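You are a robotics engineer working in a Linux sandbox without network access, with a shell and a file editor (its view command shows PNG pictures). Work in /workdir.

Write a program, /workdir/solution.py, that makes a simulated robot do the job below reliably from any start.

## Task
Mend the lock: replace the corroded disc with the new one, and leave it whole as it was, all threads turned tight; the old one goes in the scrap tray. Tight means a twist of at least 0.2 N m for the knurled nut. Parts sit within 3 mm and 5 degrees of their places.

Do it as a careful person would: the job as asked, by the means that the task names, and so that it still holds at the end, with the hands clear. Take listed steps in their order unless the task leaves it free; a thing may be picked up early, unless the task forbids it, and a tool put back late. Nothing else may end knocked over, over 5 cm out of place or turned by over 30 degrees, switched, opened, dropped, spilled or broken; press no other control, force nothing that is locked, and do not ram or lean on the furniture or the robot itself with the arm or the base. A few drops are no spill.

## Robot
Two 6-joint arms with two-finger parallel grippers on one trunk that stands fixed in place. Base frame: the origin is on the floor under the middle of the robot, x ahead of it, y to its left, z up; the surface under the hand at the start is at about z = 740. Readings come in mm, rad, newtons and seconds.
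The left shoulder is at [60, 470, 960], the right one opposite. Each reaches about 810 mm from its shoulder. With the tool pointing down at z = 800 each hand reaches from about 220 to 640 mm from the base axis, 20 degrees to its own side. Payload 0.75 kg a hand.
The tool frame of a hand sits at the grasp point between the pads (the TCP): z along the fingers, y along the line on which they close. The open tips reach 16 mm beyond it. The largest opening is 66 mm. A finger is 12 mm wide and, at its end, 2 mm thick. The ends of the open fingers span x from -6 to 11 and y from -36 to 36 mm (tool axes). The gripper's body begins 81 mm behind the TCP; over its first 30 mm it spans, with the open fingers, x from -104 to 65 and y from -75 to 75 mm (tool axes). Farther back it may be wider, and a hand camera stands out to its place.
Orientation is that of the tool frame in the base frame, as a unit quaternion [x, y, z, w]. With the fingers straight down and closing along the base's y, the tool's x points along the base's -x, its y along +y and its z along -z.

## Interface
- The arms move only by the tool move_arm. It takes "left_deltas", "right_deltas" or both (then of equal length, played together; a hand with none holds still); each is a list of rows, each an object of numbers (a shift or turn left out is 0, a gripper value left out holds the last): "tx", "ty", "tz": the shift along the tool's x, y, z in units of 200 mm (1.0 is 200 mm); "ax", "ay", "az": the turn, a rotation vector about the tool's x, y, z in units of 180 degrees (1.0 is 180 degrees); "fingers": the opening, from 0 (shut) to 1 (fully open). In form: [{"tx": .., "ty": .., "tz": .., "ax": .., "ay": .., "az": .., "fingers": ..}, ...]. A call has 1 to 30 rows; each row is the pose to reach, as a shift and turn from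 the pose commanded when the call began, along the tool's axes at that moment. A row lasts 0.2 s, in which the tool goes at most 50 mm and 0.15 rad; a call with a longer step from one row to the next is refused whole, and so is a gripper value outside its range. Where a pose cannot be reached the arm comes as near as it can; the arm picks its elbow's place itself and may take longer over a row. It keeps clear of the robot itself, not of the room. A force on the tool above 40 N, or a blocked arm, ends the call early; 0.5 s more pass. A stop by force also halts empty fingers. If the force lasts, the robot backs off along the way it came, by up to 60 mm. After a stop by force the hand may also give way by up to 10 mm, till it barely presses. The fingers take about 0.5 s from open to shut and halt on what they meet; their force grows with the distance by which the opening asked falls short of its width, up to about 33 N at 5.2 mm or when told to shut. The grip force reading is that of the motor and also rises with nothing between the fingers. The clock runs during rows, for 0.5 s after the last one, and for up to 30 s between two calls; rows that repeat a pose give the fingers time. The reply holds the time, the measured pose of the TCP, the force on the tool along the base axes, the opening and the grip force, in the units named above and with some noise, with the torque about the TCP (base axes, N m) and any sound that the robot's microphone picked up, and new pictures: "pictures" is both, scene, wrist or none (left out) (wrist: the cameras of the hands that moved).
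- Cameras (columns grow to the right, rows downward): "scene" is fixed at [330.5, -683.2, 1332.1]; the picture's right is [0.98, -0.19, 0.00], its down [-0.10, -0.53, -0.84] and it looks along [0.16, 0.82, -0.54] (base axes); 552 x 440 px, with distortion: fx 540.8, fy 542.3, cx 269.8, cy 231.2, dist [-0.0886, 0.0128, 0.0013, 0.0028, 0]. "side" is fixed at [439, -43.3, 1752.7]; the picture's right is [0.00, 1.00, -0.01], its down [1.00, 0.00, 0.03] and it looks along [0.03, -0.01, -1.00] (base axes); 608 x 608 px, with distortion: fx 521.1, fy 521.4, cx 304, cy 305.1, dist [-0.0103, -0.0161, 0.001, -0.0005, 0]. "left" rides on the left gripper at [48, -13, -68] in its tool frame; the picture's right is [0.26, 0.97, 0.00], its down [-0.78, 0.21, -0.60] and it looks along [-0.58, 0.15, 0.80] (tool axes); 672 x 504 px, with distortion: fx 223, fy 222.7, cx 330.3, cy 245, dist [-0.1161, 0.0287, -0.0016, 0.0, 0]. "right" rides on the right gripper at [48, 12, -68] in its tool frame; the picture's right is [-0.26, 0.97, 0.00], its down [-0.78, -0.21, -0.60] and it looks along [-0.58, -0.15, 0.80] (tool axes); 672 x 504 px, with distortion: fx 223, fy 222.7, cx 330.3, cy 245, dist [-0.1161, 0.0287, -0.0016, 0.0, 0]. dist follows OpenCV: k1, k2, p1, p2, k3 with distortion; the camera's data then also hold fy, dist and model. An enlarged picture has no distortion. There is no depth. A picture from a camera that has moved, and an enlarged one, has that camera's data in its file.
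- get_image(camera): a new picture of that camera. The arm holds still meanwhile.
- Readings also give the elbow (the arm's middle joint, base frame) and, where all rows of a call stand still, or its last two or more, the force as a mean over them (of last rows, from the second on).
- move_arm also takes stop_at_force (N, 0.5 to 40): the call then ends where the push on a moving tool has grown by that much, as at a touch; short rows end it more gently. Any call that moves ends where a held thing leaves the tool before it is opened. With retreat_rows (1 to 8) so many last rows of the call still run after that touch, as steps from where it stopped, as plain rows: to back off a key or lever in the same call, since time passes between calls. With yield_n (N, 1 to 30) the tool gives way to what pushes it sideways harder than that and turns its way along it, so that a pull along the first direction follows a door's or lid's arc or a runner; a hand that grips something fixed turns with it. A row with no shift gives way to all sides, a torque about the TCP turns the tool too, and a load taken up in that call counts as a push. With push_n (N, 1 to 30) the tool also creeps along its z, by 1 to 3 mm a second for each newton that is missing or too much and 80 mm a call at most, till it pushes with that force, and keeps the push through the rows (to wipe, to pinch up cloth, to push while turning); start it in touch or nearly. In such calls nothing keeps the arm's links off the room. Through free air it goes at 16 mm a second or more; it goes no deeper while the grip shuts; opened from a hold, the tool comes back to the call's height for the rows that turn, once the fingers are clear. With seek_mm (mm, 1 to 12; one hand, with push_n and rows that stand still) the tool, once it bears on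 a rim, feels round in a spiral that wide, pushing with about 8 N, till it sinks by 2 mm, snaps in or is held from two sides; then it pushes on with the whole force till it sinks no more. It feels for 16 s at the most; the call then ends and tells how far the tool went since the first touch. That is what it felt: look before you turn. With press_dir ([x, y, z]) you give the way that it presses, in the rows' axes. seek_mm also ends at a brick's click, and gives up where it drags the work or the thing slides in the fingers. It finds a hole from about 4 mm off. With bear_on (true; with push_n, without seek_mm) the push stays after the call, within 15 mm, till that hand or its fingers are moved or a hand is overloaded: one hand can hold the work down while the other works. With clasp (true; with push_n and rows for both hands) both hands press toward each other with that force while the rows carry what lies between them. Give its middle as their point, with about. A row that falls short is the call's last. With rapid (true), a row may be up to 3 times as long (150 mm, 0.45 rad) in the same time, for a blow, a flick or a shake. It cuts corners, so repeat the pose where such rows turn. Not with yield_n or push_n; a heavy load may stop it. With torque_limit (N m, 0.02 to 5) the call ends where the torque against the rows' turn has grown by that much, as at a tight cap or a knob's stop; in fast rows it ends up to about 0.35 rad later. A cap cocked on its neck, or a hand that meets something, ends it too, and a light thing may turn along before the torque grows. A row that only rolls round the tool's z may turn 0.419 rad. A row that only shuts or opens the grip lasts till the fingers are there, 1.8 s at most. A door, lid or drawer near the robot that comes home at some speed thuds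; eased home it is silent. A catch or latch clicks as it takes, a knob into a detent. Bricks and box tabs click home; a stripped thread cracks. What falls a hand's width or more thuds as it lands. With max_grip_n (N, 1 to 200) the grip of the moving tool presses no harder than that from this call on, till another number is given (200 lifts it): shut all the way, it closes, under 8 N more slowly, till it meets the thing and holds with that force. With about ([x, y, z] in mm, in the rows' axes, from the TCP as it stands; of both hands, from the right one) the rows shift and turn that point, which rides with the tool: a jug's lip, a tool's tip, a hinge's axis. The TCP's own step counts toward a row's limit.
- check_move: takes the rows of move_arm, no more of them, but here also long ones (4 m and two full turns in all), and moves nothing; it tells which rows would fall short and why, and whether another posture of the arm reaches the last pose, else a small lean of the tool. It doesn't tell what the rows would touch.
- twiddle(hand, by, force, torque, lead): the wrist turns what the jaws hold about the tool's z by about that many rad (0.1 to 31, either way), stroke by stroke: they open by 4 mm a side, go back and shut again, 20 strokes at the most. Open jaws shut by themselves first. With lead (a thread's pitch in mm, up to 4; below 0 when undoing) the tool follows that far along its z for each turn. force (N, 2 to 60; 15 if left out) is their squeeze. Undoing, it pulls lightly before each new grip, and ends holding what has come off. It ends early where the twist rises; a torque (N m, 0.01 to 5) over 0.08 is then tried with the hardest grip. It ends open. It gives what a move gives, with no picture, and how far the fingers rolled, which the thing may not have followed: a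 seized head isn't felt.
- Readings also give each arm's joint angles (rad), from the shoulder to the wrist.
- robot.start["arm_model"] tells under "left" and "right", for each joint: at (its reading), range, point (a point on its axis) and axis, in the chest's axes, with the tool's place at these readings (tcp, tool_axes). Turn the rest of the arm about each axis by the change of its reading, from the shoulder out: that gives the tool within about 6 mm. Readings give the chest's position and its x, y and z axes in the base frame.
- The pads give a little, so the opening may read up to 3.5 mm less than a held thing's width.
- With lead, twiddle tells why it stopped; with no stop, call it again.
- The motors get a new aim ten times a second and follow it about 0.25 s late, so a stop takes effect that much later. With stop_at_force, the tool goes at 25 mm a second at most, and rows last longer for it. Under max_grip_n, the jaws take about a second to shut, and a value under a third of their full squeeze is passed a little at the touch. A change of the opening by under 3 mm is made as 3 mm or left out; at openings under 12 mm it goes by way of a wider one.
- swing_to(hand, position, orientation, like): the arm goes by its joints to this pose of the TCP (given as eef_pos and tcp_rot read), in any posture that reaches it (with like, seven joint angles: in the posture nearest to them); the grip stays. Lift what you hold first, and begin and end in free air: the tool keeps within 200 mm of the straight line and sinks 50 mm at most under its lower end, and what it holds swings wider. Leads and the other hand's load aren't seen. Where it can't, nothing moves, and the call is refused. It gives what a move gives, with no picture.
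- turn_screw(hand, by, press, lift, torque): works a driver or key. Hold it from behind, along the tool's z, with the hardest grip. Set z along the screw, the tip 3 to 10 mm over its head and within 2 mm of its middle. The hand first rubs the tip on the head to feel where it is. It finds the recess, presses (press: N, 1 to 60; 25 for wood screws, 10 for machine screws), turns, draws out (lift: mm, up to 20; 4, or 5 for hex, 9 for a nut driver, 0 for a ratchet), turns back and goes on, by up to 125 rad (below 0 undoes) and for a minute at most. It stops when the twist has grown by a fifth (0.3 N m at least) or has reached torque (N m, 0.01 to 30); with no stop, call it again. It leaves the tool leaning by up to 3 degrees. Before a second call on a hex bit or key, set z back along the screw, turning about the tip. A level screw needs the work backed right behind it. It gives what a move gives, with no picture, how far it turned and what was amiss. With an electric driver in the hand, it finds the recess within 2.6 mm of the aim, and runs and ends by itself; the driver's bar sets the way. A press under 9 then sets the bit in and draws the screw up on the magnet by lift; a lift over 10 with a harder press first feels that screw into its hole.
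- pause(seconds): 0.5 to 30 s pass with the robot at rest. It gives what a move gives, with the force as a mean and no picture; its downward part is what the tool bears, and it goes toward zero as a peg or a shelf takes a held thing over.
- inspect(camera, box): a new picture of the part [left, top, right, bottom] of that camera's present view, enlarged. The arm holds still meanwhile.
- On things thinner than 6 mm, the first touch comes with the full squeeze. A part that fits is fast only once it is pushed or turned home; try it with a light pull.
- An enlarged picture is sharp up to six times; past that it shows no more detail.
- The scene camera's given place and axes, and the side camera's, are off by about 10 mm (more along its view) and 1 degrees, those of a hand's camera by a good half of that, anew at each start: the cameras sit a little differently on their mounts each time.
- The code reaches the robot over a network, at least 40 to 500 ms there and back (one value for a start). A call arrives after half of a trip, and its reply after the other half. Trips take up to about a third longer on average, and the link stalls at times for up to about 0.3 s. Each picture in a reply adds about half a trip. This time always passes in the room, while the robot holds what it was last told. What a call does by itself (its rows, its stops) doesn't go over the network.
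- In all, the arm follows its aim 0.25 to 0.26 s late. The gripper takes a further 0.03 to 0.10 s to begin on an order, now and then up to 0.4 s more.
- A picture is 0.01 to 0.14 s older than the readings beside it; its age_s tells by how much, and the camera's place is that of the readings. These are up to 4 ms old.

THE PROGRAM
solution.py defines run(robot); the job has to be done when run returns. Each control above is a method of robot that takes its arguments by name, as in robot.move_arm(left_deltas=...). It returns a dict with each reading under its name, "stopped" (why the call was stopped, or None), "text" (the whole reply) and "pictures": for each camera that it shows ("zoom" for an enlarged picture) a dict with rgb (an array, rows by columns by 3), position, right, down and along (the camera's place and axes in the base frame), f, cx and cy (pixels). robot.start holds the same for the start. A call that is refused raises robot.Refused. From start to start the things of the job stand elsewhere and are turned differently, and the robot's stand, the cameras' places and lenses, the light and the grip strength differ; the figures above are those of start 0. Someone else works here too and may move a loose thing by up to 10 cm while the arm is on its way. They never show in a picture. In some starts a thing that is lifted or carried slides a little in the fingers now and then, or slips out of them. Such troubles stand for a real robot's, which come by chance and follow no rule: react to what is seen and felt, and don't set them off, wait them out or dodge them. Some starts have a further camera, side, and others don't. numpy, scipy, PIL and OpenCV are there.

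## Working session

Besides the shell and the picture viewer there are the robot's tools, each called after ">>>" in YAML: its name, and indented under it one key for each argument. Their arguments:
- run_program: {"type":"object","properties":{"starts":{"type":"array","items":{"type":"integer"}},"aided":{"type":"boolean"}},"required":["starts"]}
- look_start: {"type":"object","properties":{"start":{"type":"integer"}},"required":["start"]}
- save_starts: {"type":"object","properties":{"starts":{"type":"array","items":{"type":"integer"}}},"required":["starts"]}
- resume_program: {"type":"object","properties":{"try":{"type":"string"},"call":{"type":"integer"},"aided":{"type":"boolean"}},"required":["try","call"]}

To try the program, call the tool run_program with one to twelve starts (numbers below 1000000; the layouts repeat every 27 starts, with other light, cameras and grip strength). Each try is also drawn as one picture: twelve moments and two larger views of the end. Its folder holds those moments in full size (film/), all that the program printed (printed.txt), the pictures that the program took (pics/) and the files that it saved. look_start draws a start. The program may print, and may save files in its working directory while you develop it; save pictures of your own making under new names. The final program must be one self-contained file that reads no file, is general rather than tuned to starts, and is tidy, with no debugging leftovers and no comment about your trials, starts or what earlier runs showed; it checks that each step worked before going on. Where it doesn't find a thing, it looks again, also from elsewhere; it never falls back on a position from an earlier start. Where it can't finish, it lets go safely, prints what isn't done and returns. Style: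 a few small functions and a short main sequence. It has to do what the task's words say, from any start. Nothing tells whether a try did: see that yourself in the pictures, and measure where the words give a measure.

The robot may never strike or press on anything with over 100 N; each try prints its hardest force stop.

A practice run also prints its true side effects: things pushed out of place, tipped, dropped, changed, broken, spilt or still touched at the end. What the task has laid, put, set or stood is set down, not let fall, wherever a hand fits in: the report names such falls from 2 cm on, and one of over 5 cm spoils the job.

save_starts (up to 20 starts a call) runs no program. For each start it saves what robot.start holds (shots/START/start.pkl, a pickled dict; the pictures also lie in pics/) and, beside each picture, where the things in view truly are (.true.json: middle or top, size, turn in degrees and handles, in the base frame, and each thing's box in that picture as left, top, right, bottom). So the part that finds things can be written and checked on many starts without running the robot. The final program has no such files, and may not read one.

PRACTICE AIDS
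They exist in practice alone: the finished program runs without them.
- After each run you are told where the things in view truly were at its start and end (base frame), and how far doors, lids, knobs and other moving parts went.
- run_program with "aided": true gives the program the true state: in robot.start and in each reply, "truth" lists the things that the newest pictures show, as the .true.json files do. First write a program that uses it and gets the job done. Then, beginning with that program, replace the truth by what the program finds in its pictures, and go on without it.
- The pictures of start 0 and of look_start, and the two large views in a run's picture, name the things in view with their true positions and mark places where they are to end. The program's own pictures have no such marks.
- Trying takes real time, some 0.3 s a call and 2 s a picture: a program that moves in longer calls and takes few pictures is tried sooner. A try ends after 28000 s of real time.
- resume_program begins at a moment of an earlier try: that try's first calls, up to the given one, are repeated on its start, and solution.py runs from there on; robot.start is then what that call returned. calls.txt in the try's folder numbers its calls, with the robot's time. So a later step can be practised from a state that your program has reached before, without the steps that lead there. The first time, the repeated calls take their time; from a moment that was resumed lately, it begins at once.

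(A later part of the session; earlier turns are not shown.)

```bash
cd /workdir && cat src/bench.py
```

```text
TABLE_GUESS = 740.0
CRUISE = 96.0
PLINTH = Solid([(x, y, z) for x in (-200, 196) for y in (-650, 650) for z in (700, 860)])
# Places of the left hand (fingertips, heading, lean); those of the right one mirror them.
HOME = (310, 240, 740)
RESTS = (((290, 390, 880), 0.0, 0.0), ((260, 260, 900), -0.6, 0.0), ((330, 470, 900), 0.3, 0.0))
LOOKOUTS = (((430, 130, 1030), -0.3, 0.2), ((330, 210, 1030), -0.3, 0.0))
MORE_LOOKOUTS = (((480, 330, 1030), 0.0, 0.25), ((360, 50, 1030), -0.5, 0.1), ((300, 420, 1030), 0.0, 0.0))
LEANS = np.r_[-0.4:-0.05:0.1, 0.1:0.81:0.05]
# A toppled part is taken with one of these headings and leans, and set down with the hand tipped by TUMBLE.
TUMBLING, TUMBLE = ((0.0, -0.66), (np.pi, 0.84)), 1.5


def station(hand, place, heading, lean):
    side = 1 if hand.side == "left" else -1
    return leaning(np.multiply(place, (1, side, 1)), side * heading, lean)


class Thing:
    """A loose thing, or a part of the lock with its seat there. Fitted means on its pin; fallen, that it may lie any way."""

    def __init__(self, kind, *offset):
        self.kind, self.offset, self.fitted = kind, np.array(offset, float), bool(offset)
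        self.place = self.fitting = self.error = None
        self.fallen = False
        self.lift = 0.0     # how far it is unscrewed


class Bench:
    """What is known of the table, the lock and the hands, and the ways to find it out."""

    def __init__(self, robot):
        self.hands = [Hand(robot, side) for side in ("left", "right")]
        self.knobs = [Thing(KNOB, 0, y, KNOB_SEAT) for y in SPINDLES]
        self.discs = [Thing(DISC, 0, y, DISC_SEAT) for y in SPINDLES]
        self.nut, self.cover = Thing(NUT, 0, STUD, NUT_SEAT), Thing(COVER, 0, 0, COVER_SEAT)
        self.new_disc, self.tray = Thing(NEW_DISC), Thing(TRAY)
        self.old_disc = self.lock = self.bare = self.busy = None
        self.table = TABLE_GUESS

    def things(self):
        return [*self.knobs, *self.discs, self.nut, self.cover, self.new_disc, self.tray]

    def at_rest(self, but=None):
        held = [but] + [hand.part for hand in self.hands]
        return [thing for thing in self.things() if thing.place is not None and thing not in held]

    def seat(self, part):
        return self.lock @ pose(part.offset)

    def on_pin(self, part):
        return raised(self.seat(part), np.clip(part.lift, 0, NUT.rest))

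    def lock_solids(self, but=None):
        """The lock as it shows now."""
        shut = self.cover.fitted and but is not self.cover
        solids = [WOOD, SHUT, LID] if shut else [WOOD, PLATE, FENCE]
        for y in SPINDLES:
            solids += placed(PIN, pose((0, y, 0)))
        for part in [*self.knobs, self.nut] if shut else [*self.discs, self.new_disc]:
            if part.fitted and part is not but:
                solids += placed(part.kind.body[:3], pose(part.offset + UP * np.clip(part.lift, 0, NUT.rest)))
        return solids

    def obstacles(self, but=None):
        """Plain solids round all that stands on the table, in the room's frame."""
        things = [placed([thing.kind.bulk()], thing.place)[0] for thing in self.at_rest(but)]
        return [PLINTH] + placed(LOCK_BULK, self.lock) + things

    def relief(self):
        """For each cell: the height at which a loose thing would lie there."""
        heights = np.full(CELLS.shape[:2], self.table)
        for solid in placed([WOOD, SHUT if self.cover.fitted else PLATE], self.lock):
            heights[covered([solid])] = solid.top
        return heights

    def aloft(self, goal):
        """A pose raised to the height for travel, which is greater with the cover, as that may hang askew."""
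        height = CRUISE + 35 * any(hand.part is self.cover for hand in self.hands)
        return raised(goal, max(0.0, self.table + height - goal[2, 3]))

    def fly(self, hand, *goals, **options):
        """Goes through free air: straight where the arm's range allows, or else by the joints and higher up."""
        try:
            hand.move(*goals, **options)
        except OutOfRange:
            for goal in (hand.now, goals[-1]):
                hand.swing(hand.easy_aim(hand.joints_for(raised(self.aloft(goal), 50), hand.chain.rest, 80)))
            if options.get("opening"):
                hand.grip(options["opening"])

    def rise(self, hand):
        if hand.now[2, 3] < self.aloft(hand.now)[2, 3] - 8:
            self.fly(hand, self.aloft(hand.now), pace=15, free=False)

    def travel(self, hand, goal, opening=None):
        """Takes the hand, high over all things, to above this pose; the other hand makes way."""
        if self.busy not in (None, hand):
            self.rest(self.busy)
        self.busy = hand
        self.rise(hand)
        start, end = hand.now, self.aloft(goal)
        roll = hand.twist(end) - hand.twist(start) + yaw_of(hand.swivel(start).T @ hand.swivel(end))
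        halfway = pose((start[:3, 3] + end[:3, 3]) / 2, turn(UP * roll / 2) @ start[:3, :3])
        self.fly(hand, *[halfway] * int(abs(roll) > 2), end, opening=opening, pace=25 if hand.part else 35, spin=0.12)
        hand.swing(hand.aim)

    def rest(self, hand):
        self.travel(hand, station(hand, *RESTS[0]))
        self.busy = None

    def wake(self):
        """Brings the hands to rest and has each camera find its fingers."""
        for hand in self.hands:
            for rest in RESTS:
                hand.swing(hand.easy_aim(hand.joints_for(station(hand, *rest), hand.joints)))
                if hand.find_fingers():
                    break
            else:
                raise Trouble(f"the {hand.side} camera does not see its fingers")

    def lock_in_view(self, hand, view):
        """The hand's pose in the frame of the whole lock, or None where that does not show."""
        best, found = 0.7, None
        for guess in list(knob_rows(view, hand.eye, hand.fingers(), self.table)):
            close = hand.look(carried(guess, block(60, 160, 0, 68)))
            seen, share = fit(close, inverse(hand.eye) @ guess, matcher(close, self.lock_solids(), hand.fingers()),
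                              [20] * 3 + [0.08] * 3, (20, 14, 10, 6, 4, 3), (0, 0, 50))
            SAY('lock in view', hand.side, round(share, 2))  # DEV
            if share > best:
                best, found = share, inverse(seen) @ hand.mount
        return found

    def survey(self):
        """Looks over the table with both hands: finds the lock, the bare table, the tray and the new disc."""
        pictures, sightings = [], {}
        for hand in self.hands:
            for count, lookout in enumerate(LOOKOUTS + MORE_LOOKOUTS):
                if count >= len(LOOKOUTS) and hand in sightings:
                    break
                self.travel(hand, station(hand, *lookout))
                pictures.append((hand, hand.read, hand.look()))
                found = None if hand in sightings else self.lock_in_view(hand, pictures[-1][2])
                if found is not None:
                    sightings[hand] = (hand.read, found)
        if not sightings:
            raise Trouble("the lock is not to be seen")
        probes = [(0, -60, 0), (0, 0, 0), (0, 60, 0)]
        self.lock = levelled(*(np.vstack([carried(pair[k], probes) for pair in sightings.values()]) for k in (1, 0)))
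        self.table = self.lock[2, 3]
        for hand, (read, found) in sightings.items():
            hand.correct(self.lock @ found, read)
        charts = [chart(view, hand.truly(read) @ inverse(hand.mount), hand.fingers(), self.relief() + 8)
                  for hand, read, view in pictures if hand in sightings]
        self.bare = cv2.medianBlur(votes(charts, *BARE), 5) > 0
        for part in self.things():
            if part.fitted:
                part.place = self.seat(part)
            elif not self.pick_out(part, charts, 0.5):
                self.search(part)
        SAY('lock', self.lock[:3, 3], np.degrees(yaw_of(self.lock)), 'disc', self.new_disc.place[:3, 3], 'tray', self.tray.place[:3, 3])  # DEV

    def chart(self, hand):
        view, lock = hand.look(), [WOOD, SHUT if self.cover.fitted else PLATE]
        return chart(view, hand.eye, hand.in_the_way() + [(lock, inverse(hand.eye) @ self.lock)], self.relief() + 8)

    def candidates(self, thing, charts, least, ground, weight):
        """The places where these charts seem to show a thing, the likeliest first."""
        kind, last, heights = thing.kind.proper, thing.place, self.relief()
        merits, yaws = np.swapaxes([likeness(names, kind, ground, weight) for names in charts], 0, 1)
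        handicap = np.zeros(CELLS.shape[:2]) if last is None else distances(last) / 1000
        for other in self.at_rest(thing):
            handicap += 9 * (distances(other.place) < 18) * (other.kind.colours == kind.colours)
        for _ in range(5):
            best = np.unravel_index((merits - handicap).argmax(), merits.shape)
            SAY('candidate', kind.name, round(merits[best], 2), CELLS[best[1:]], 'was', None if last is None else last[:2, 3])  # DEV
            if merits[best] < least:
                return
            yaw = 0.0 if last is None else yaw_of(last)
            yaw += kind.oblong * wrapped(2 * (yaws[best] - yaw)) / 2
            place = upright((*CELLS[best[1:]], heights[best[1:]]), yaw)
            yield place
            handicap += 9 * covered(placed([kind.bulk(10)], place))

    def pick_out(self, thing, charts, least, ground=BARE):
        """Goes by the colours alone to find a thing on these charts; tells whether it is there."""
        place = next(self.candidates(thing, charts, least, ground, 0.3), None)
        if place is not None:
            thing.place = place
        return place is not None

    def lookouts(self, near):
        """Hands and their poses from which to look for a thing: over this place, then all over the table."""
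        hands = sorted(self.hands, key=lambda hand: np.linalg.norm(hand.shoulder - near))
        way = (np.maximum(near, (300, -np.inf, 0)) - hands[0].shoulder)[:2]
        over = hands[0].shoulder[:2] + unit(way) * np.clip(np.linalg.norm(way), 260, 470)
        yield hands[0], leaning((*over, self.table + 240), np.arctan2(way[1], way[0]), 0)
        for lookouts, hand in itertools.product((LOOKOUTS, MORE_LOOKOUTS), hands):
            for lookout in lookouts:
                yield hand, station(hand, *lookout)

    def search(self, thing):
        """Looks for a thing from one lookout after another, and closely at whatever might be it."""
        best = doubtful = 0.6
        for hand, lookout in self.lookouts((self.lock if thing.place is None else thing.place)[:3, 3]):
            self.travel(hand, lookout)
            charts = [self.chart(hand)]
            if thing is self.tray:
                if self.pick_out(thing, charts, 0.5):
                    return
                continue
            for place in self.candidates(thing, charts, 0.3, BARE + ("black", "wood"), 0.6):
                best = max(best, self.examine(hand, thing, place, 14, best, thing.fallen))
                if best > 0.7:
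                    return
        if best == doubtful:
            thing.fallen = True
            raise Lost(f"the {thing.kind.name} is not to be seen")

    def sight(self, hand, part, rough=False):
        """Corrects the hand's idea of where it is, from a picture of the lock round this part's seat."""
        pivot = (0, part.offset[1], 60)
        view = hand.look(np.vstack([carried(self.lock @ pose(pivot), block(45, 60, -30, 8)),
                                    carried(hand.now, block(18, 18, -8))]))
        solids, others = self.lock_solids(hand.part), hand.in_the_way()
        near = [WOOD_BULK] + solids[1:] + [BARE_STUD] * (hand.part is self.nut)
        match = matcher(view, near, others, 50 if SHUT in solids else None)
        start = inverse(hand.eye) @ self.lock
        for reach in (0, 12, 24)[rough:]:
            shifts = lattice((reach, reach, 0.7 * reach), max(1.5, reach / 10))
            seen, _ = best_shift(view, start, outline(solids, start, others), shifts, 4)
            leeway = [10 if reach else 1] * 3 + [0.06 if rough else 0.002] * 3
            seen, share = fit(view, seen, match, leeway, (14, 10, 6, 4, 3)[reach == 0:], pivot)
            NOTE_SIGHT(self, hand, view, seen, share, match, reach)  # DEV
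            if share > (0.5 if reach else 0.45):
                return hand.correct(self.lock @ inverse(seen) @ hand.mount, hand.read)
        raise Trouble("the lock does not look as it should")

    def examine(self, hand, part, place, reach, least=0.55, any_way=False):
        """Measures how a part lies at this place. Returns the share of its outline that shows, or 0 if that is too small."""
        half = np.minimum(part.kind.proper.size[:2], 45 if reach <= 8 else np.inf) + reach + 5
        view = hand.look(carried(place, block(*half, 0, 30 if any_way else part.kind.size[2])))
        others = hand.fingers() + [(self.lock_solids(part), inverse(hand.eye) @ self.lock)] * (part is not self.cover)
        kind, seen, share = recognise(view, inverse(hand.eye) @ place, part.kind, others, reach, any_way)
        NOTE_PART(hand, part, kind, place, view, seen, share, others)  # DEV
        if share < least:
            return 0.0
        found, middle = hand.eye @ seen, UP * kind.size[2] / 2
        askew = kind is COVER and found[2, 2] < 0.98
        part.kind, part.place = kind, found if askew else upright(carried(found, middle) - middle, yaw_of(found))
        return share

    def effort(self, hand, goal, opening, obstacles):
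        """How awkward and how cramped a pose of the hand is; infinite where it won't do."""
        strain = hand.strain(self.aloft(goal))
        strain = strain if np.isinf(strain) else max(strain, hand.strain(goal))
        if np.isinf(strain):
            return strain
        room = clearance(goal, opening, obstacles)
        return strain + (max(0, 20 - room) / 7) ** 2 + max(0, 5 - room) ** 2 / 3 if room > -1 else np.inf

    def best_grasp(self, kind, place, hands, headings=(), obstacles=(), rolls=()):
        """The hand, and its pose on a thing, with which that is easiest to take and to turn by these angles."""
        options = []
        for hand, heading, lean in itertools.product(hands, headings or kind.headings, LEANS):
            grasp = leaning((0, 0, kind.hold), np.radians(heading), lean)
            effort = self.effort(hand, place @ grasp, kind.opening, obstacles) + (lean / 0.3) ** 2 + (lean < 0)
            effort += 4 * (heading not in kind.headings)
            effort += sum(hand.strain(place @ upright((0, 0, 0), roll) @ grasp) / 4 for roll in rolls)
            options.append((effort, hand, grasp))
        effort, hand, grasp = min(options, key=lambda option: option[0])
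        SAY('grasp', kind.name, hand.side, round(effort, 1), np.degrees(yaw_of(-place @ grasp)).round(), np.arccos(-grasp[2, 2]).round(2))  # DEV
        if np.isinf(effort):
            raise Trouble(f"no hand gets at the {kind.name}")
        return hand, grasp

    def fitting(self, part):
        """The hand and the grasp with which a part comes off the lock and goes to where it belongs."""
        if part.fitting is None:
            hands, rolls = self.hands, (-0.9, 0.9) if part is self.nut else ()
            if part is self.old_disc:
                hands = [min(hands, key=lambda hand: np.linalg.norm(hand.shoulder - self.tray.place[:3, 3]))]
            part.fitting = self.best_grasp(part.kind.proper, self.seat(part), hands, part.kind.on_lock, rolls=rolls)
        return part.fitting

    def wanted(self, part):
        """The hands and grasps that get a loose part on: a quarter turn nearer upright, or to where it belongs."""
        if part.kind.righted is None:
            return [self.fitting(part)]
        middle = UP * part.kind.size[2] / 2
        return [(hand, leaning(middle, *way) @ pose((0, 0, 3))) for hand in self.hands for way in TUMBLING]

    def best_place(self, kind, uses, near):
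        """The roomiest place near by where a thing suits one hand and grasp out of each of these lists, or None."""
        obstacles = self.obstacles()
        free = (self.bare & ~covered(obstacles)).astype(np.uint8)
        room = cv2.distanceTransform(free, cv2.DIST_L2, 5) * CELL - kind.proper.size[0]
        spine = np.outer(np.linspace(-1, 1, 7), (0, kind.proper.size[1] - kind.proper.size[0], 0))
        costs = distances(near) / 60 + (np.maximum(50 - room, 0) / 12) ** 2 + 99 * (room < 22)
        best = (np.inf, None)
        for cell in sorted(map(tuple, np.argwhere(costs[::6, ::6] < 99) * 6), key=costs.__getitem__):
            if costs[cell] > best[0]:
                break
            for yaw in yaw_of(self.lock) + np.radians(np.arange(0, 360, 20)):
                place = upright((*CELLS[cell], self.table), yaw)
                under = ((carried(place, spine)[:, :2] - CELLS[0, 0]) / CELL).astype(int)
                least = room[tuple(np.clip(under, 0, np.array(room.shape) - 1).T)].min()
                cost = costs[cell] + (max(40 - least, 0) / 12) ** 2 if least >= 22 else np.inf
                for ways in uses:
                    if cost < best[0]:
                        cost += min(self.effort(hand, place @ grasp, kind.opening, obstacles) for hand, grasp in ways) / 2
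                best = min(best, (cost, place), key=lambda option: option[0])
        SAY('park', kind.name, round(best[0], 1), best[1] is not None and (best[1][:3, 3], np.degrees(yaw_of(best[1])).round()))  # DEV
        return best[1]

    def parking_place(self, hand):
        """A bare place for what the hand holds, from which it can be taken as wanted if there is one."""
        held, later = [(hand, inverse(hand.load))], self.wanted(hand.part)
        home = station(later[0][0] if len(later) == 1 else hand, HOME, 0, 0)
        for uses in ([held, later], [held]):
            place = self.best_place(hand.part.kind, uses, home)
            if place is not None:
                return place
        raise Trouble(f"there is no room for the {hand.part.kind.name}")
```

```bash
cd /workdir && sed -n 1,260p src/job.py
```

```text
TIGHT, PITCH = 0.48, 1.0
# Half the roll of the hand in a stroke; a stroke takes the nut from one of its flats to another.
HALF_STROKES = (1.19, 0.8, 0.4)
# Shifts (mm, mm, rad) by which a part is tried on its pin again where it has caught on the tip.
DITHERS = [(0, 0, 0)] * 3 + [(1.2 * np.cos(a), 1.2 * np.sin(a), 0.008 * np.sin(2.5 * a)) for a in np.arange(6) * 2.4]


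def close_on(hand, part):
    hand.grip(0)
    if not part.kind.width - 5.5 < hand.opening < part.kind.width + 1.5:
        part.fallen = True
        raise Trouble(f"the fingers did not close on the {part.kind.name}")
    hand.part, hand.load = part, inverse(hand.now) @ part.place
    hand.load[1, 3] = 0


def let_go(hand, rise=22):
    opening, hand.part = hand.part.kind.opening, None
    hand.grip(opening)
    hand.move(raised(hand.now, rise + 8), pace=8, free=False)
    hand.move(raised(hand.now, -6), pace=8)


def lift(bench, hand):
    """Lifts what the hand has taken straight up, and sees that it has come along."""
    hand.move(raised(hand.now, 32), pace=5, free=False)
    bench.rise(hand)
    hand.part.fitted = False
    hand.see_load()


def set_down(hand, place):
    part, goal = hand.part, place @ inverse(hand.load)
    hand.move(raised(goal, 18 if part.fallen else 7), pace=12)
    hand.lower(raised(goal, -14))
    lies = hand.now @ hand.load
    part.place = upright((*lies[:2, 3], place[2, 3]), yaw_of(lies))
    SAY('set down', part.kind.name, gap(place, lies)[:3], hand.force)  # DEV
    let_go(hand)


def park(bench, hand):
    """Sets what the hand holds down on the table, where that is seen to be bare."""
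    for _ in range(4):
        place = bench.parking_place(hand)
        bench.travel(hand, place @ inverse(hand.load))
        near = covered(placed([hand.part.kind.proper.bulk(15)], place))
        taken = near & (cv2.medianBlur(votes([bench.chart(hand)], *BARE), 5) < 0)
        if taken.sum() < 12:
            return set_down(hand, place)
        SAY('TAKEN', taken.sum())  # DEV
        bench.bare &= ~taken
    raise Trouble(f"there is no bare place for the {hand.part.kind.name}")


def table_grasp(bench, part):
    """The hand and the grasp for a loose part, and whether they are as wanted or merely get hold of it."""
    obstacles, options = bench.obstacles(part), []
    yaws = np.arange(0, 360, 15) if part.kind.righted and not part.kind.oblong else [0]
    for yaw, (hand, grasp) in itertools.product(yaws, bench.wanted(part)):
        place = part.place @ upright((0, 0, 0), np.radians(yaw))
        options.append((bench.effort(hand, place @ grasp, part.kind.opening, obstacles), place, hand, grasp))
    effort, place, hand, grasp = min(options, key=lambda option: option[0])
    if effort < 8:
        part.place = place
        return hand, grasp, True
    headings = part.kind.headings + tuple(range(-180, 180, 6)) * (not part.kind.oblong)
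    return *bench.best_grasp(part.kind, part.place, bench.hands, headings, obstacles), False


def land_on(bench, hand, part, grasp):
    """Brings the open fingers down round a loose part, measuring it on the way. Tells whether they got there."""
    bench.travel(hand, part.place @ grasp, part.kind.opening)
    for height, reach in ((60, 16), (28, 8), (28, 8), (28, 8)):
        hand.move(part.place @ raised(grasp, height))
        askew, least = part.fallen and part is bench.cover, 0.45 if part.kind.righted else 0.55
        if not any(bench.examine(hand, part, part.place, *way, askew) for way in ((reach, least), (2.2 * reach, 0.65))):
            bench.search(part)
            return False
        part.place = raised(part.place, max(bench.table - 6 - part.place[2, 3], 0))
        goal = part.place @ grasp
        off = gap(hand.now, part.place @ raised(grasp, height))
        if abs(off[5]) > 0.2 or clearance(goal, part.kind.opening, bench.obstacles(part)) < -4:
            return False
        if height < 30 and np.linalg.norm(off[:2]) < 3.5:
            hand.move(part.place @ raised(grasp, 1), pace=7)
            hand.lower(goal)
            SAY('landed', gap(goal, hand.now)[:3])  # DEV
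            if np.linalg.norm(gap(hand.now, goal)[:3]) < 4:
                return True
    return False


def pick_up(bench, part):
    """Takes a loose part, following it where it has moved. Returns the hand, and the grasp if that is as wanted."""
    if part.fallen:
        bench.search(part)
    for _ in range(6):
        hand, grasp, wanted = table_grasp(bench, part)
        if land_on(bench, hand, part, grasp):
            close_on(hand, part)
            lift(bench, hand)
            return hand, grasp if wanted else None
    raise Trouble(f"the {part.kind.name} can't be taken")


def fetch(bench, part):
    """Gets a loose part into the hand that puts it on; rights it or sets it down anew where that is needed."""
    for _ in range(8):
        hand, grasp = pick_up(bench, part)
        kind = part.kind
        if grasp is not None and kind.righted is None:
            part.fallen = False
            return hand
        if grasp is not None:
            tumbled = pose(UP * kind.size[2] / 2, turn([0, TUMBLE, 0])) @ pose(-UP * kind.righted.size[2] / 2)
            part.kind, hand.load = kind.righted, inverse(grasp) @ tumbled
        park(bench, hand)
    raise Trouble(f"the {part.kind.name} can't be taken the right way")


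def come_over(bench, hand, part, goal, opening=None):
    """Takes the hand to above this pose at a part's seat, and gets its bearings from the lock.

    From over the nut too little of the lock shows, so there the hand first looks from over the nearest spindle.
    """
    if part is bench.nut:
        seat = bench.seat(bench.knobs[-1])
        come_over(bench, hand, bench.knobs[-1], seat @ bench.best_grasp(KNOB, seat, [hand])[1], opening)
    bench.travel(hand, goal, opening)
    if part is not bench.nut:
        bench.sight(hand, part, rough=True)


def go_by_nut(bench, hand, seen):
    """Takes the nut, whose place on its stud is known, as the hand's landmark."""
    bench.nut.place = bench.on_pin(bench.nut)
    hand.correct(pose(gap(seen, bench.nut.place)[:3]) @ hand.now, hand.read)


def on_seat(bench, hand, part):
    """Looks at a part on its pin from close above. Returns how far it is from its place, or None if it is not there."""
    if part is not bench.nut:
        bench.sight(hand, part)
    place = bench.on_pin(part)
    part.place = place @ upright((0, 0, 0), gap(place, part.place)[5])
    found, off = bench.examine(hand, part, part.place, 7), gap(place, part.place)
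    if not found or np.linalg.norm(off[:2]) > (7 if part is bench.nut else 4):
        return None
    if part is bench.nut:
        go_by_nut(bench, hand, part.place)
    return off


def grip_on_lock(bench, part):
    """Takes hold of a part on its pin. Returns the hand, or None where the part is not there."""
    hand, grasp = bench.fitting(part)
    goal = bench.on_pin(part) @ grasp
    come_over(bench, hand, part, goal, part.kind.opening)
    hand.move(raised(goal, 24), pace=12)
    if on_seat(bench, hand, part) is None:
        part.fitted, part.fallen = False, True
        return None
    goal = raised(goal, max(0, gap(bench.on_pin(part), part.place)[2]))
    for attempt in range(3):
        if attempt:
            hand.move(raised(goal, 24), pace=8, free=False)
        hand.move(raised(goal, 1), pace=7)
        (on_seat if part is bench.nut else Bench.sight)(bench, hand, part)
        if np.linalg.norm(gap(hand.now, goal)[:2]) < 2.2 and hand.now[2, 3] > goal[2, 3] - 3:
            break
    hand.lower(goal)
    SAY('landed', gap(goal, hand.now)[:3])  # DEV
    part.error, part.fallen = hand.error, False
    close_on(hand, part)
    return hand


def off_seat(bench, hand):
    """How far the held part is from its seat, as seen. The cover hides the lock, so there the joints tell."""
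    if hand.part.kind is not COVER:
        bench.sight(hand, hand.part)
    if not hand.see_load():
        raise Trouble(f"the {hand.part.kind.name} does not lie in the fingers as it should")
    off = gap(bench.seat(hand.part), hand.now @ hand.load)
    SAY('off seat', off[:3], np.degrees(off[3:]), hand.force, TRUTH(hand))  # DEV
    return off


def nut_pose(bench, roll):
    return bench.on_pin(bench.nut) @ upright((0, 0, 0), roll) @ bench.fitting(bench.nut)[1]


def strokes(bench, hand, way):
    """Sets the open fingers round the nut again and again, and gives the pose to turn it to."""
    for half in HALF_STROKES:
        if np.isfinite([hand.strain(nut_pose(bench, roll)) for roll in (-half, half)]).all():
            break
    else:
        raise Trouble("the hand can't turn the nut")
    aside = np.zeros(3)
    while True:
        hand.grip(NUT.opening)
        hand.move(nut_pose(bench, -way * half), spin=0.22, rapid=True)
        bench.nut.lift += way * half / np.pi * PITCH
        end = pose(aside) @ nut_pose(bench, way * half)
        yield raised(end, -0.7)
        aside = np.clip(aside + 0.5 * gap(end, hand.now)[:3], -5, 5)
        SAY('stroke', round(bench.nut.lift, 1), gap(end, hand.now)[:3], aside, hand.opening, hand.torque[2], TRUTH(hand))  # DEV


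def spin(hand, end, force=200):
    hand.grip(0, force)
    hand.move(end, spin=0.2, rapid=True, free=False)


def unscrew(bench, hand):
    """Undoes the nut till it comes along with the hand."""
    nut = bench.nut
    for _ in range(6):
        for end in strokes(bench, hand, 1):
            spin(hand, end)
            if nut.lift > NUT.rest + 0.2:
                break
        hand.grip(NUT.opening)
        hand.move(nut_pose(bench, -0.5), spin=0.22, rapid=True)
        spin(hand, raised(nut_pose(bench, 0), -0.7))
        hand.load = inverse(hand.now) @ bench.on_pin(nut)
        if hand.see_load():
            go_by_nut(bench, hand, hand.now @ hand.load)
        nut.lift = NUT.rest
        if not hand.tug():
            return
        nut.lift -= 0.5
    raise Trouble("the nut does not come off")


def tighten(hand, end):
    """Turns the nut on with the hardest grip, a little at a time. Tells whether it has become tight."""
    hand.grip(0)
    twists = [0.0] * 10
    for aim in hand.aims_along(hand.course([end], 5, 0.045)):
        hand.send([aim])
        twists.append(hand.torque[2])
        SAY('tighten', hand.torque[2], round((hand.aim - hand.joints)[5] * 1e3), hand.opening, TRUTH(hand))  # DEV
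        if (twists[-1] > TIGHT and twists[-2] > 0.15) or np.mean(twists[-10:]) > 0.65 * TIGHT:
            hand.send([np.r_[hand.aim[:5], hand.joints[5]]])
            return True
    return False


def screw_down(bench, hand):
    """Runs the nut down its thread with a light grip, and the last of the way slowly, till it is tight."""
    for end in strokes(bench, hand, -1):
        if bench.nut.lift > 0.15:
            spin(hand, end, 8)
        elif tighten(hand, end):
            bench.nut.lift = 0.0
```

```bash
cd /workdir && sed -n 260,500p src/job.py; cat src/dev2.py; cat ed.py
```

```text
            bench.nut.lift = 0.0
            return
        elif bench.nut.lift < -2.5:
            bench.nut.lift = 0.0
            raise Trouble("the nut does not run down tight")


def press(hand, most):
    """Presses the held part down harder and harder, up to this force, and eases off. Tells whether it snapped in."""
    easy = hand.aim
    for _ in range(most // 2):
        hand.push_down(4)
        SAY('press', hand.force, 'snap' in hand.text)  # DEV
        snapped = "snap" in hand.text
        if snapped or hand.force[2] > most:
            break
    hand.send(np.linspace(hand.aim, easy, 4)[1:])
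    return snapped


def carrying(bench, hand, height, shift):
    """The hand's pose with the held part this high over its seat, and shifted (mm, mm, rad)."""
    return bench.seat(hand.part) @ upright((*shift[:2], height), shift[2]) @ inverse(hand.load)


def hover(bench, hand, shift):
    """Measures where the held part is, and brings it to just over the tip of its pin."""
    catch = hand.part.kind.catch
    for _ in range(3):
        hand.move(carrying(bench, hand, catch + 26, shift), pace=8, free=False)
        hand.move(carrying(bench, hand, catch + 16, shift), pace=8)
        if np.linalg.norm(off_seat(bench, hand)[3:5]) < np.radians(1.2):
            break
    hand.move(carrying(bench, hand, catch + 3, shift), pace=4)
    SAY('hover', gap(carrying(bench, hand, catch + 3, shift), hand.now)[:3], hand.force, TRUTH(hand))  # DEV


def slide_on(bench, hand):
    """Lowers the held part over its pin as far as it goes easily. Tells whether it has snapped home already."""
    part, kind, aside, snapped = hand.part, hand.part.kind, np.zeros(3), False
    for shift in DITHERS:
        hover(bench, hand, aside + shift)
        hand.lower(carrying(bench, hand, kind.rest - 5, aside))
        off = off_seat(bench, hand)
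        if kind.rest + 2.5 <= off[2] < kind.catch - 0.3 and np.linalg.norm(off[:2]) < 1.8:
            snapped = press(hand, 12)
            hand.lower(carrying(bench, hand, kind.rest - 5, aside))
            off = off_seat(bench, hand)
        if off[2] < kind.rest + 2.5:
            part.fitted, part.place = True, hand.now @ hand.load
            return snapped
        aside[:2] = np.clip(aside[:2] - 0.4 * (off[:2] @ bench.lock[:2, :2] - shift[:2]), -1.5, 1.5)
    raise Trouble(f"the {kind.name} does not go on its pin")


def start_thread(bench, hand):
    """Feels the held nut onto its stud and turns it a little, till a tug shows that the thread has caught."""
    nut = bench.nut
    for _ in range(5):
        come_over(bench, hand, nut, bench.seat(nut) @ inverse(hand.load))
        hover(bench, hand, np.zeros(3))
        hand.seek()
        lies = hand.now @ hand.load
        off = gap(bench.seat(nut), lies)
        SAY('sought', off[:3], hand.force, TRUTH(hand))  # DEV
        if np.linalg.norm(off[:2]) < 8:
            hand.move(lies @ upright(-UP, -0.8) @ inverse(hand.load), spin=0.12, free=False)
        nut.fitted = hand.tug()
        hand.aim = hand.easy_aim(hand.joints)
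        if nut.fitted:
            nut.lift, nut.place = NUT.rest - 0.8 / (2 * np.pi) * PITCH, bench.on_pin(nut)
            return
    raise Trouble("the nut does not catch its thread")


def take_off(bench, part):
    """Gets a part off the lock, or from where it has fallen. Returns the hand that holds it."""
    hand = grip_on_lock(bench, part) if part.fitted else None
    if hand is None:
        return fetch(bench, part)
    if part.kind is NUT:
        unscrew(bench, hand)
    lift(bench, hand)
    return hand


def set_aside(bench, part):
    if part.fitted or part.fallen:
        park(bench, take_off(bench, part))


def put_on(bench, part):
    """Puts a disc, the cover or a knob on the lock, presses a knob home, and sees that the part sits as it should."""
    if part.fitted:
        set_aside(bench, part)
    hand = fetch(bench, part)
    goal = bench.seat(part) @ inverse(hand.load)
    if part is bench.cover:
        bench.travel(hand, goal)
        hand.error = part.error
    else:
        come_over(bench, hand, part, goal)
    home = slide_on(bench, hand) or part.kind is not KNOB or press(hand, 30)
    let_go(hand)
    off = on_seat(bench, hand, part)
    SAY('CHECK', part.kind.name, off is not None, *([] if off is None else [off[:3], np.degrees(off[5]).round(1)]), home)  # DEV
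    if off is None or off[2] > (2 if home else 0.6) or abs(off[5]) > np.radians(3.5):
        raise Trouble(f"the {part.kind.name} does not sit right")


def screw_on(bench):
    """Starts the nut on its stud, turns it tight, and sees that it is down on the cover."""
    nut = bench.nut
    if not nut.fitted:
        hand = fetch(bench, nut)
        start_thread(bench, hand)
        let_go(hand)
    hand = grip_on_lock(bench, nut)
    if hand is None:
        raise Trouble("the nut is not on its stud")
    screw_down(bench, hand)
    let_go(hand)
    off = on_seat(bench, hand, nut)
    SAY('CHECK', 'nut', off is not None, *([] if off is None else [off[:3], 0]), True)  # DEV
    if off is None or off[2] > 2.5:
        set_aside(bench, nut)
        raise Trouble("the nut does not come down on the cover")


def tell_discs(bench):
    """Tells the corroded disc from the sound ones: it is green."""
    middle = bench.discs[1]
    hand, grasp = bench.fitting(middle)
    bench.travel(hand, raised(bench.seat(middle) @ grasp, 80), DISC.opening)
    bench.sight(hand, middle, rough=True)
    view = hand.look(carried(bench.seat(middle), block(25, 70, 0, 12)))
    greens = []
    for part in bench.discs:
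        points = carried(inverse(hand.eye) @ bench.seat(part), drum((11, 9)))
        clear = ~hidden(points, hand.fingers())
        colours = view.sample(view.pixels(points)[None])[0, clear]
        greens.append(np.median(np.log(colours[:, 1] / colours[:, 0])) if clear.sum() > 8 else -1)
    SAY('greens', np.array(greens))  # DEV
    if max(greens) < np.median(greens) + 0.15:
        raise Trouble("none of the discs looks corroded")
    bench.old_disc = bench.discs[np.argmax(greens)]
    bench.old_disc.kind, bench.old_disc.fitting, bench.new_disc.offset = OLD_DISC, None, bench.old_disc.offset


def scrap(bench):
    """Lays the corroded disc in the middle of the tray."""
    part, tray = bench.old_disc, bench.tray
    hand = take_off(bench, part)
    for _ in range(5):
        places = [raised(tray.place, TRAY_FLOOR) @ upright((0, 0, 0), yaw) for yaw in np.radians(np.arange(0, 360, 10))]
        efforts = [bench.effort(hand, place @ inverse(hand.load), DISC.opening, bench.obstacles(tray)) for place in places]
        if np.isinf(min(efforts)):
            raise Trouble(f"the {hand.side} hand does not reach the tray")
        place = places[np.argmin(efforts)]
        bench.travel(hand, raised(place @ inverse(hand.load), 120))
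        if not bench.pick_out(tray, [bench.chart(hand)], 0.3):
            bench.search(tray)
        elif np.linalg.norm(gap(place, tray.place)[:2]) < 20:
            break
    else:
        raise Trouble("the tray does not stay in view")
    place[:2, 3] = tray.place[:2, 3]
    set_down(hand, place)
    bench.rise(hand)
    if not bench.pick_out(part, [bench.chart(hand)], 0.6, ["red"]) or np.linalg.norm(gap(place, part.place)[:2]) > 40:
        raise Trouble("the corroded disc is not in the tray")


def recover(bench):
    """After a step has gone wrong: leaves every part on the lock or the table, and the hands empty and clear."""
    for hand in bench.hands:
        part = hand.part
        if part is not None:
            if not hand.holding:
                lies = hand.now @ hand.load
                part.kind, part.fallen = part.kind.proper, True
                part.fitted = part is not bench.cover and np.linalg.norm(gap(bench.seat(part), lies)[:2]) < 12
                part.place = upright((*lies[:2, 3], bench.table + part.fitted * part.offset[2]), yaw_of(lies))
            if part.fitted or not hand.holding:
                hand.part = None
        if hand is bench.busy or hand.adrift:
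            if hand.part is None:
                hand.grip(max(hand.opening + 8, DISC.opening))
            bench.fly(hand, raised(bench.aloft(hand.now), 20 * hand.adrift), pace=10, free=False)
            if hand.adrift:
                hand.swing(hand.easy_aim(hand.joints))
            if hand.part is not None:
                park(bench, hand)


def persist(bench, step, *things):
    """Tries a step several times. Returns None once it has worked, or else what went wrong last."""
    trouble, patience = None, 6
    while patience > 0:
        try:
            if trouble is not None:
                recover(bench)
            step(bench, *things)
            return None
        except Trouble as error:
            trouble, patience = error, patience - (3 if isinstance(error, Lost) else 1)
            SAY('TROUBLE', error)  # DEV
    return trouble


def leave(bench):
    recover(bench)
    for hand in bench.hands:
        bench.rest(hand)


def run(robot):
    bench = Bench(robot)
    steps = [("ready the hands", Bench.wake), ("find the lock, the tray and the new disc", Bench.survey),
             *[(f"take off knob {k + 1}", set_aside, knob) for k, knob in enumerate(bench.knobs)],
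             ("take off the nut", set_aside, bench.nut), ("take off the cover", set_aside, bench.cover),
             ("find the corroded disc", tell_discs), ("lay the corroded disc in the tray", scrap),
             ("put on the new disc", put_on, bench.new_disc), ("put on the cover", put_on, bench.cover),
             ("screw the nut tight", screw_on),
             *[(f"press on knob {k + 1}", put_on, knob) for k, knob in enumerate(bench.knobs)]]
    for count, (_, step, *things) in enumerate(steps):
        if STEP(bench, count, steps): continue  # DEV
        trouble = persist(bench, step, *things)
        if trouble is not None:
            print(f"Gave up: {trouble}. Not done: " + "; ".join(name for name, *_ in steps[count:]) + ".")
            break
    else:
        print("The lock is mended.")
    trouble = persist(bench, leave)
    if trouble is not None:
        print(f"Not done: take the hands away ({trouble}).")


import pickle, time
np.set_printoptions(precision=1, suppress=True, linewidth=200)
RECORD=[]; COUNT={'calls':0,'draw':0,'t0':time.time()}; RESUME=None
class Counting:
    def __init__(s,robot): s.r=robot; s.start=robot.start; s.Refused=robot.Refused; s.last=robot.start; s.truth=None
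    def __getattr__(s,name):
        def call(**kw):
            COUNT['calls']+=1; s.last=getattr(s.r,name)(**kw)
            if s.last.get('truth'): s.truth=s.last['truth']
            return s.last
        return call
OUT=open('dev.txt','w')
def SAY(*a):
    print(f"[{COUNT['calls']}]",*a,file=OUT,flush=True)
    if time.time()-COUNT['t0']>LIMIT and a[0]!='END real': print('OUT OF TIME'); raise SystemExit
LIMIT=3300
def LOG(h,kind,x):
    e=dict(call=COUNT['calls'],kind=kind,side=h.side,aim=h.aim.copy(),joints=h.joints.copy(),read=h.read.copy(),now=h.now,lead=h.leads(h.joints),bias=h.bias.copy(),mount=h.mount.copy(),opening=h.opening,force=h.force,torque=h.torque,load=h.load,part=h.part and h.part.kind.name,truth=h.robot.last.get('truth'))
    if kind=='send':
        e['time']=x['time']; heard=[l for l in x['text'].split('\n') if l.startswith('heard')]
        if x['stopped'] or heard: SAY('!!',h.side,'t',x['time'],h.now[:3,3],'F',h.force,'w',h.opening,x['stopped'],heard)
    RECORD.append(e)
def DRAW(view,seen,m,label):
    im=view.rgb.copy()
    if len(m):
        ok=(m[:,7]>0)&(np.abs(misses(view,seen,m))<1.5)
        for p,o in zip(view.pixels(carried(seen,m[:,:3])),ok): cv2.circle(im,(int(p[0]*16),int(p[1]*16)),14,(0,255,0) if o else (255,0,0),-1,cv2.LINE_AA,4)
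    cv2.putText(im,label,(5,im.shape[0]-8),0,0.5,(255,0,255),2); COUNT['draw']+=1
    cv2.imwrite(f"d{COUNT['calls']:04d}_{COUNT['draw']:03d}.jpg",im[:,:,::-1])
def NEAR(robot,name,p):
    name={'new disc':'disc','corroded disc':'disc'}.get(name,name)
    t=[t for t in (robot.last.get('truth') or []) if name in t['name'] and 'centre' in t and 'goal' not in t['name']]
    t=sorted(t,key=lambda t:np.linalg.norm(np.array(t['centre'])-p))[:1]
    return ' '.join(f"T{np.round(t['centre'],1)} z{t['foot_top_z'][0]} y{t['yaw']} t{t['tilt']}" for t in t)
def TRUTH(h): return NEAR(h.robot,h.part.kind.name,(h.now@h.load)[:3,3])
def NOTE_SIGHT(b,h,v,T,sh,match,reach):
    d=gap(h.now,b.lock@inverse(T)@h.mount); SAY('  sight',h.side[0],reach,round(sh,2),d[:3],np.degrees(d[3:])); DRAW(v,T,match(T,3),f'sight {sh:.2f}')
def NOTE_LOAD(h,v,T,sh,cl):
    d=gap(h.now@h.load,h.eye@T); SAY('  load',h.part.kind.name,round(sh,2),round(float(cl),2),d[:3],np.degrees(d[3:]),'w',h.opening); DRAW(v,T,matcher(v,h.part.kind.solids,h.fingers())(T,3),f'load {sh:.2f}')
def ATT(k): return 'up' if k.righted is None else 'side' if k.oblong else 'flip'
def NOTE_PART(h,part,kind,place,v,T,sh,others):
    Q=h.eye@T; d=gap(place,Q); SAY('  examine',kind.name,ATT(kind),round(sh,2),d[:3],np.degrees(d[3:]),'at',Q[:3,3],np.degrees(yaw_of(Q)).round(1),NEAR(h.robot,kind.name,Q[:3,3])); DRAW(v,T,matcher(v,kind.solids,others)(T,3),f'part {ATT(kind)} {sh:.2f}')
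    RECORD[-1].update(start=inverse(h.eye)@place,what=kind.name,lock=inverse(h.eye)@BENCH[0].lock,shut=BENCH[0].cover.fitted)
BENCH=[None]
KINDS={k.name:k for k in (DISC,NEW_DISC,OLD_DISC,KNOB,NUT,COVER,TRAY)}
def STATE(b):
    T=b.things(); ix=lambda L,x:None if x is None else L.index(x)
    return dict(calls=COUNT['calls'],lock=b.lock,table=b.table,bare=b.bare,busy=ix(b.hands,b.busy),old=ix(T,b.old_disc),
      things=[dict(kind=t.kind.name,offset=t.offset,fitted=t.fitted,fallen=t.fallen,lift=t.lift,place=t.place,error=t.error,fitting=t.fitting and (ix(b.hands,t.fitting[0]),t.fitting[1])) for t in T],
      hands=[{k:getattr(h,k) for k in ('aim','joints','read','bias','mount','opening','error','adrift')} for h in b.hands])
STATES={}
def STEP(b,count,steps):
    BENCH[0]=b
    if RESUME and count<RESUME[1]: return True
    if RESUME and count==RESUME[1]:
        s=pickle.load(open(f'/workdir/runs/{RESUME[0]}/states.pkl','rb'))[count]; T=b.things(); COUNT['calls']=s['calls']
        b.lock,b.table,b.bare=s['lock'],s['table'],s['bare'][-len(CELLS):]; b.busy=None if s['busy'] is None else b.hands[s['busy']]; b.old_disc=None if s['old'] is None else T[s['old']]
        for t,d in zip(T,s['things']):
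            t.__dict__.update(d); t.kind=KINDS[d['kind']]; t.fitting=d['fitting'] and (b.hands[d['fitting'][0]],d['fitting'][1])
        for h,d in zip(b.hands,s['hands']): h.__dict__.update(d)
        if not b.nut.fitted: b.nut.lift=6.0
        PATCH(b)
    STATES[count]=pickle.loads(pickle.dumps(STATE(b))); pickle.dump(STATES,open('states.pkl','wb')); pickle.dump(RECORD,open('log.pkl','wb'))
    SAY('=====',count,steps[count][0],'t',b.hands[0].robot.last.get('time'),'real',round(time.time()-COUNT['t0']))
    if count==STOP_AT: raise SystemExit
STOP_AT=None; PATCH=lambda b:None
_run=run
def run(robot):
    if RESUME: robot.start=pickle.load(open(f'/workdir/runs/{RESUME[0]}/start.pkl','rb'))
    pickle.dump(dict(robot.start),open('start.pkl','wb'))
    try: _run(Counting(robot))
    except SystemExit: pass
    except Exception as e:
        import traceback; SAY('CRASH',traceback.format_exc()); print('CRASH',repr(e))
    finally: pickle.dump(RECORD,open('log.pkl','wb')); SAY('END real',round(time.time()-COUNT['t0']))
def sub(p,*pairs):
    p='/workdir/src/'+p+'.py'; s=open(p).read()
    for a,b in pairs:
        assert s.count(a)==1,(p,a,s.count(a))
        s=s.replace(a,b)
    open(p,'w').write(s)
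def cut(p,a,b,new):
    p='/workdir/src/'+p+'.py'; s=open(p).read(); i=s.index(a); j=s.index(b,i) if b else len(s)
    open(p,'w').write(s[:i]+new+s[j:])
```

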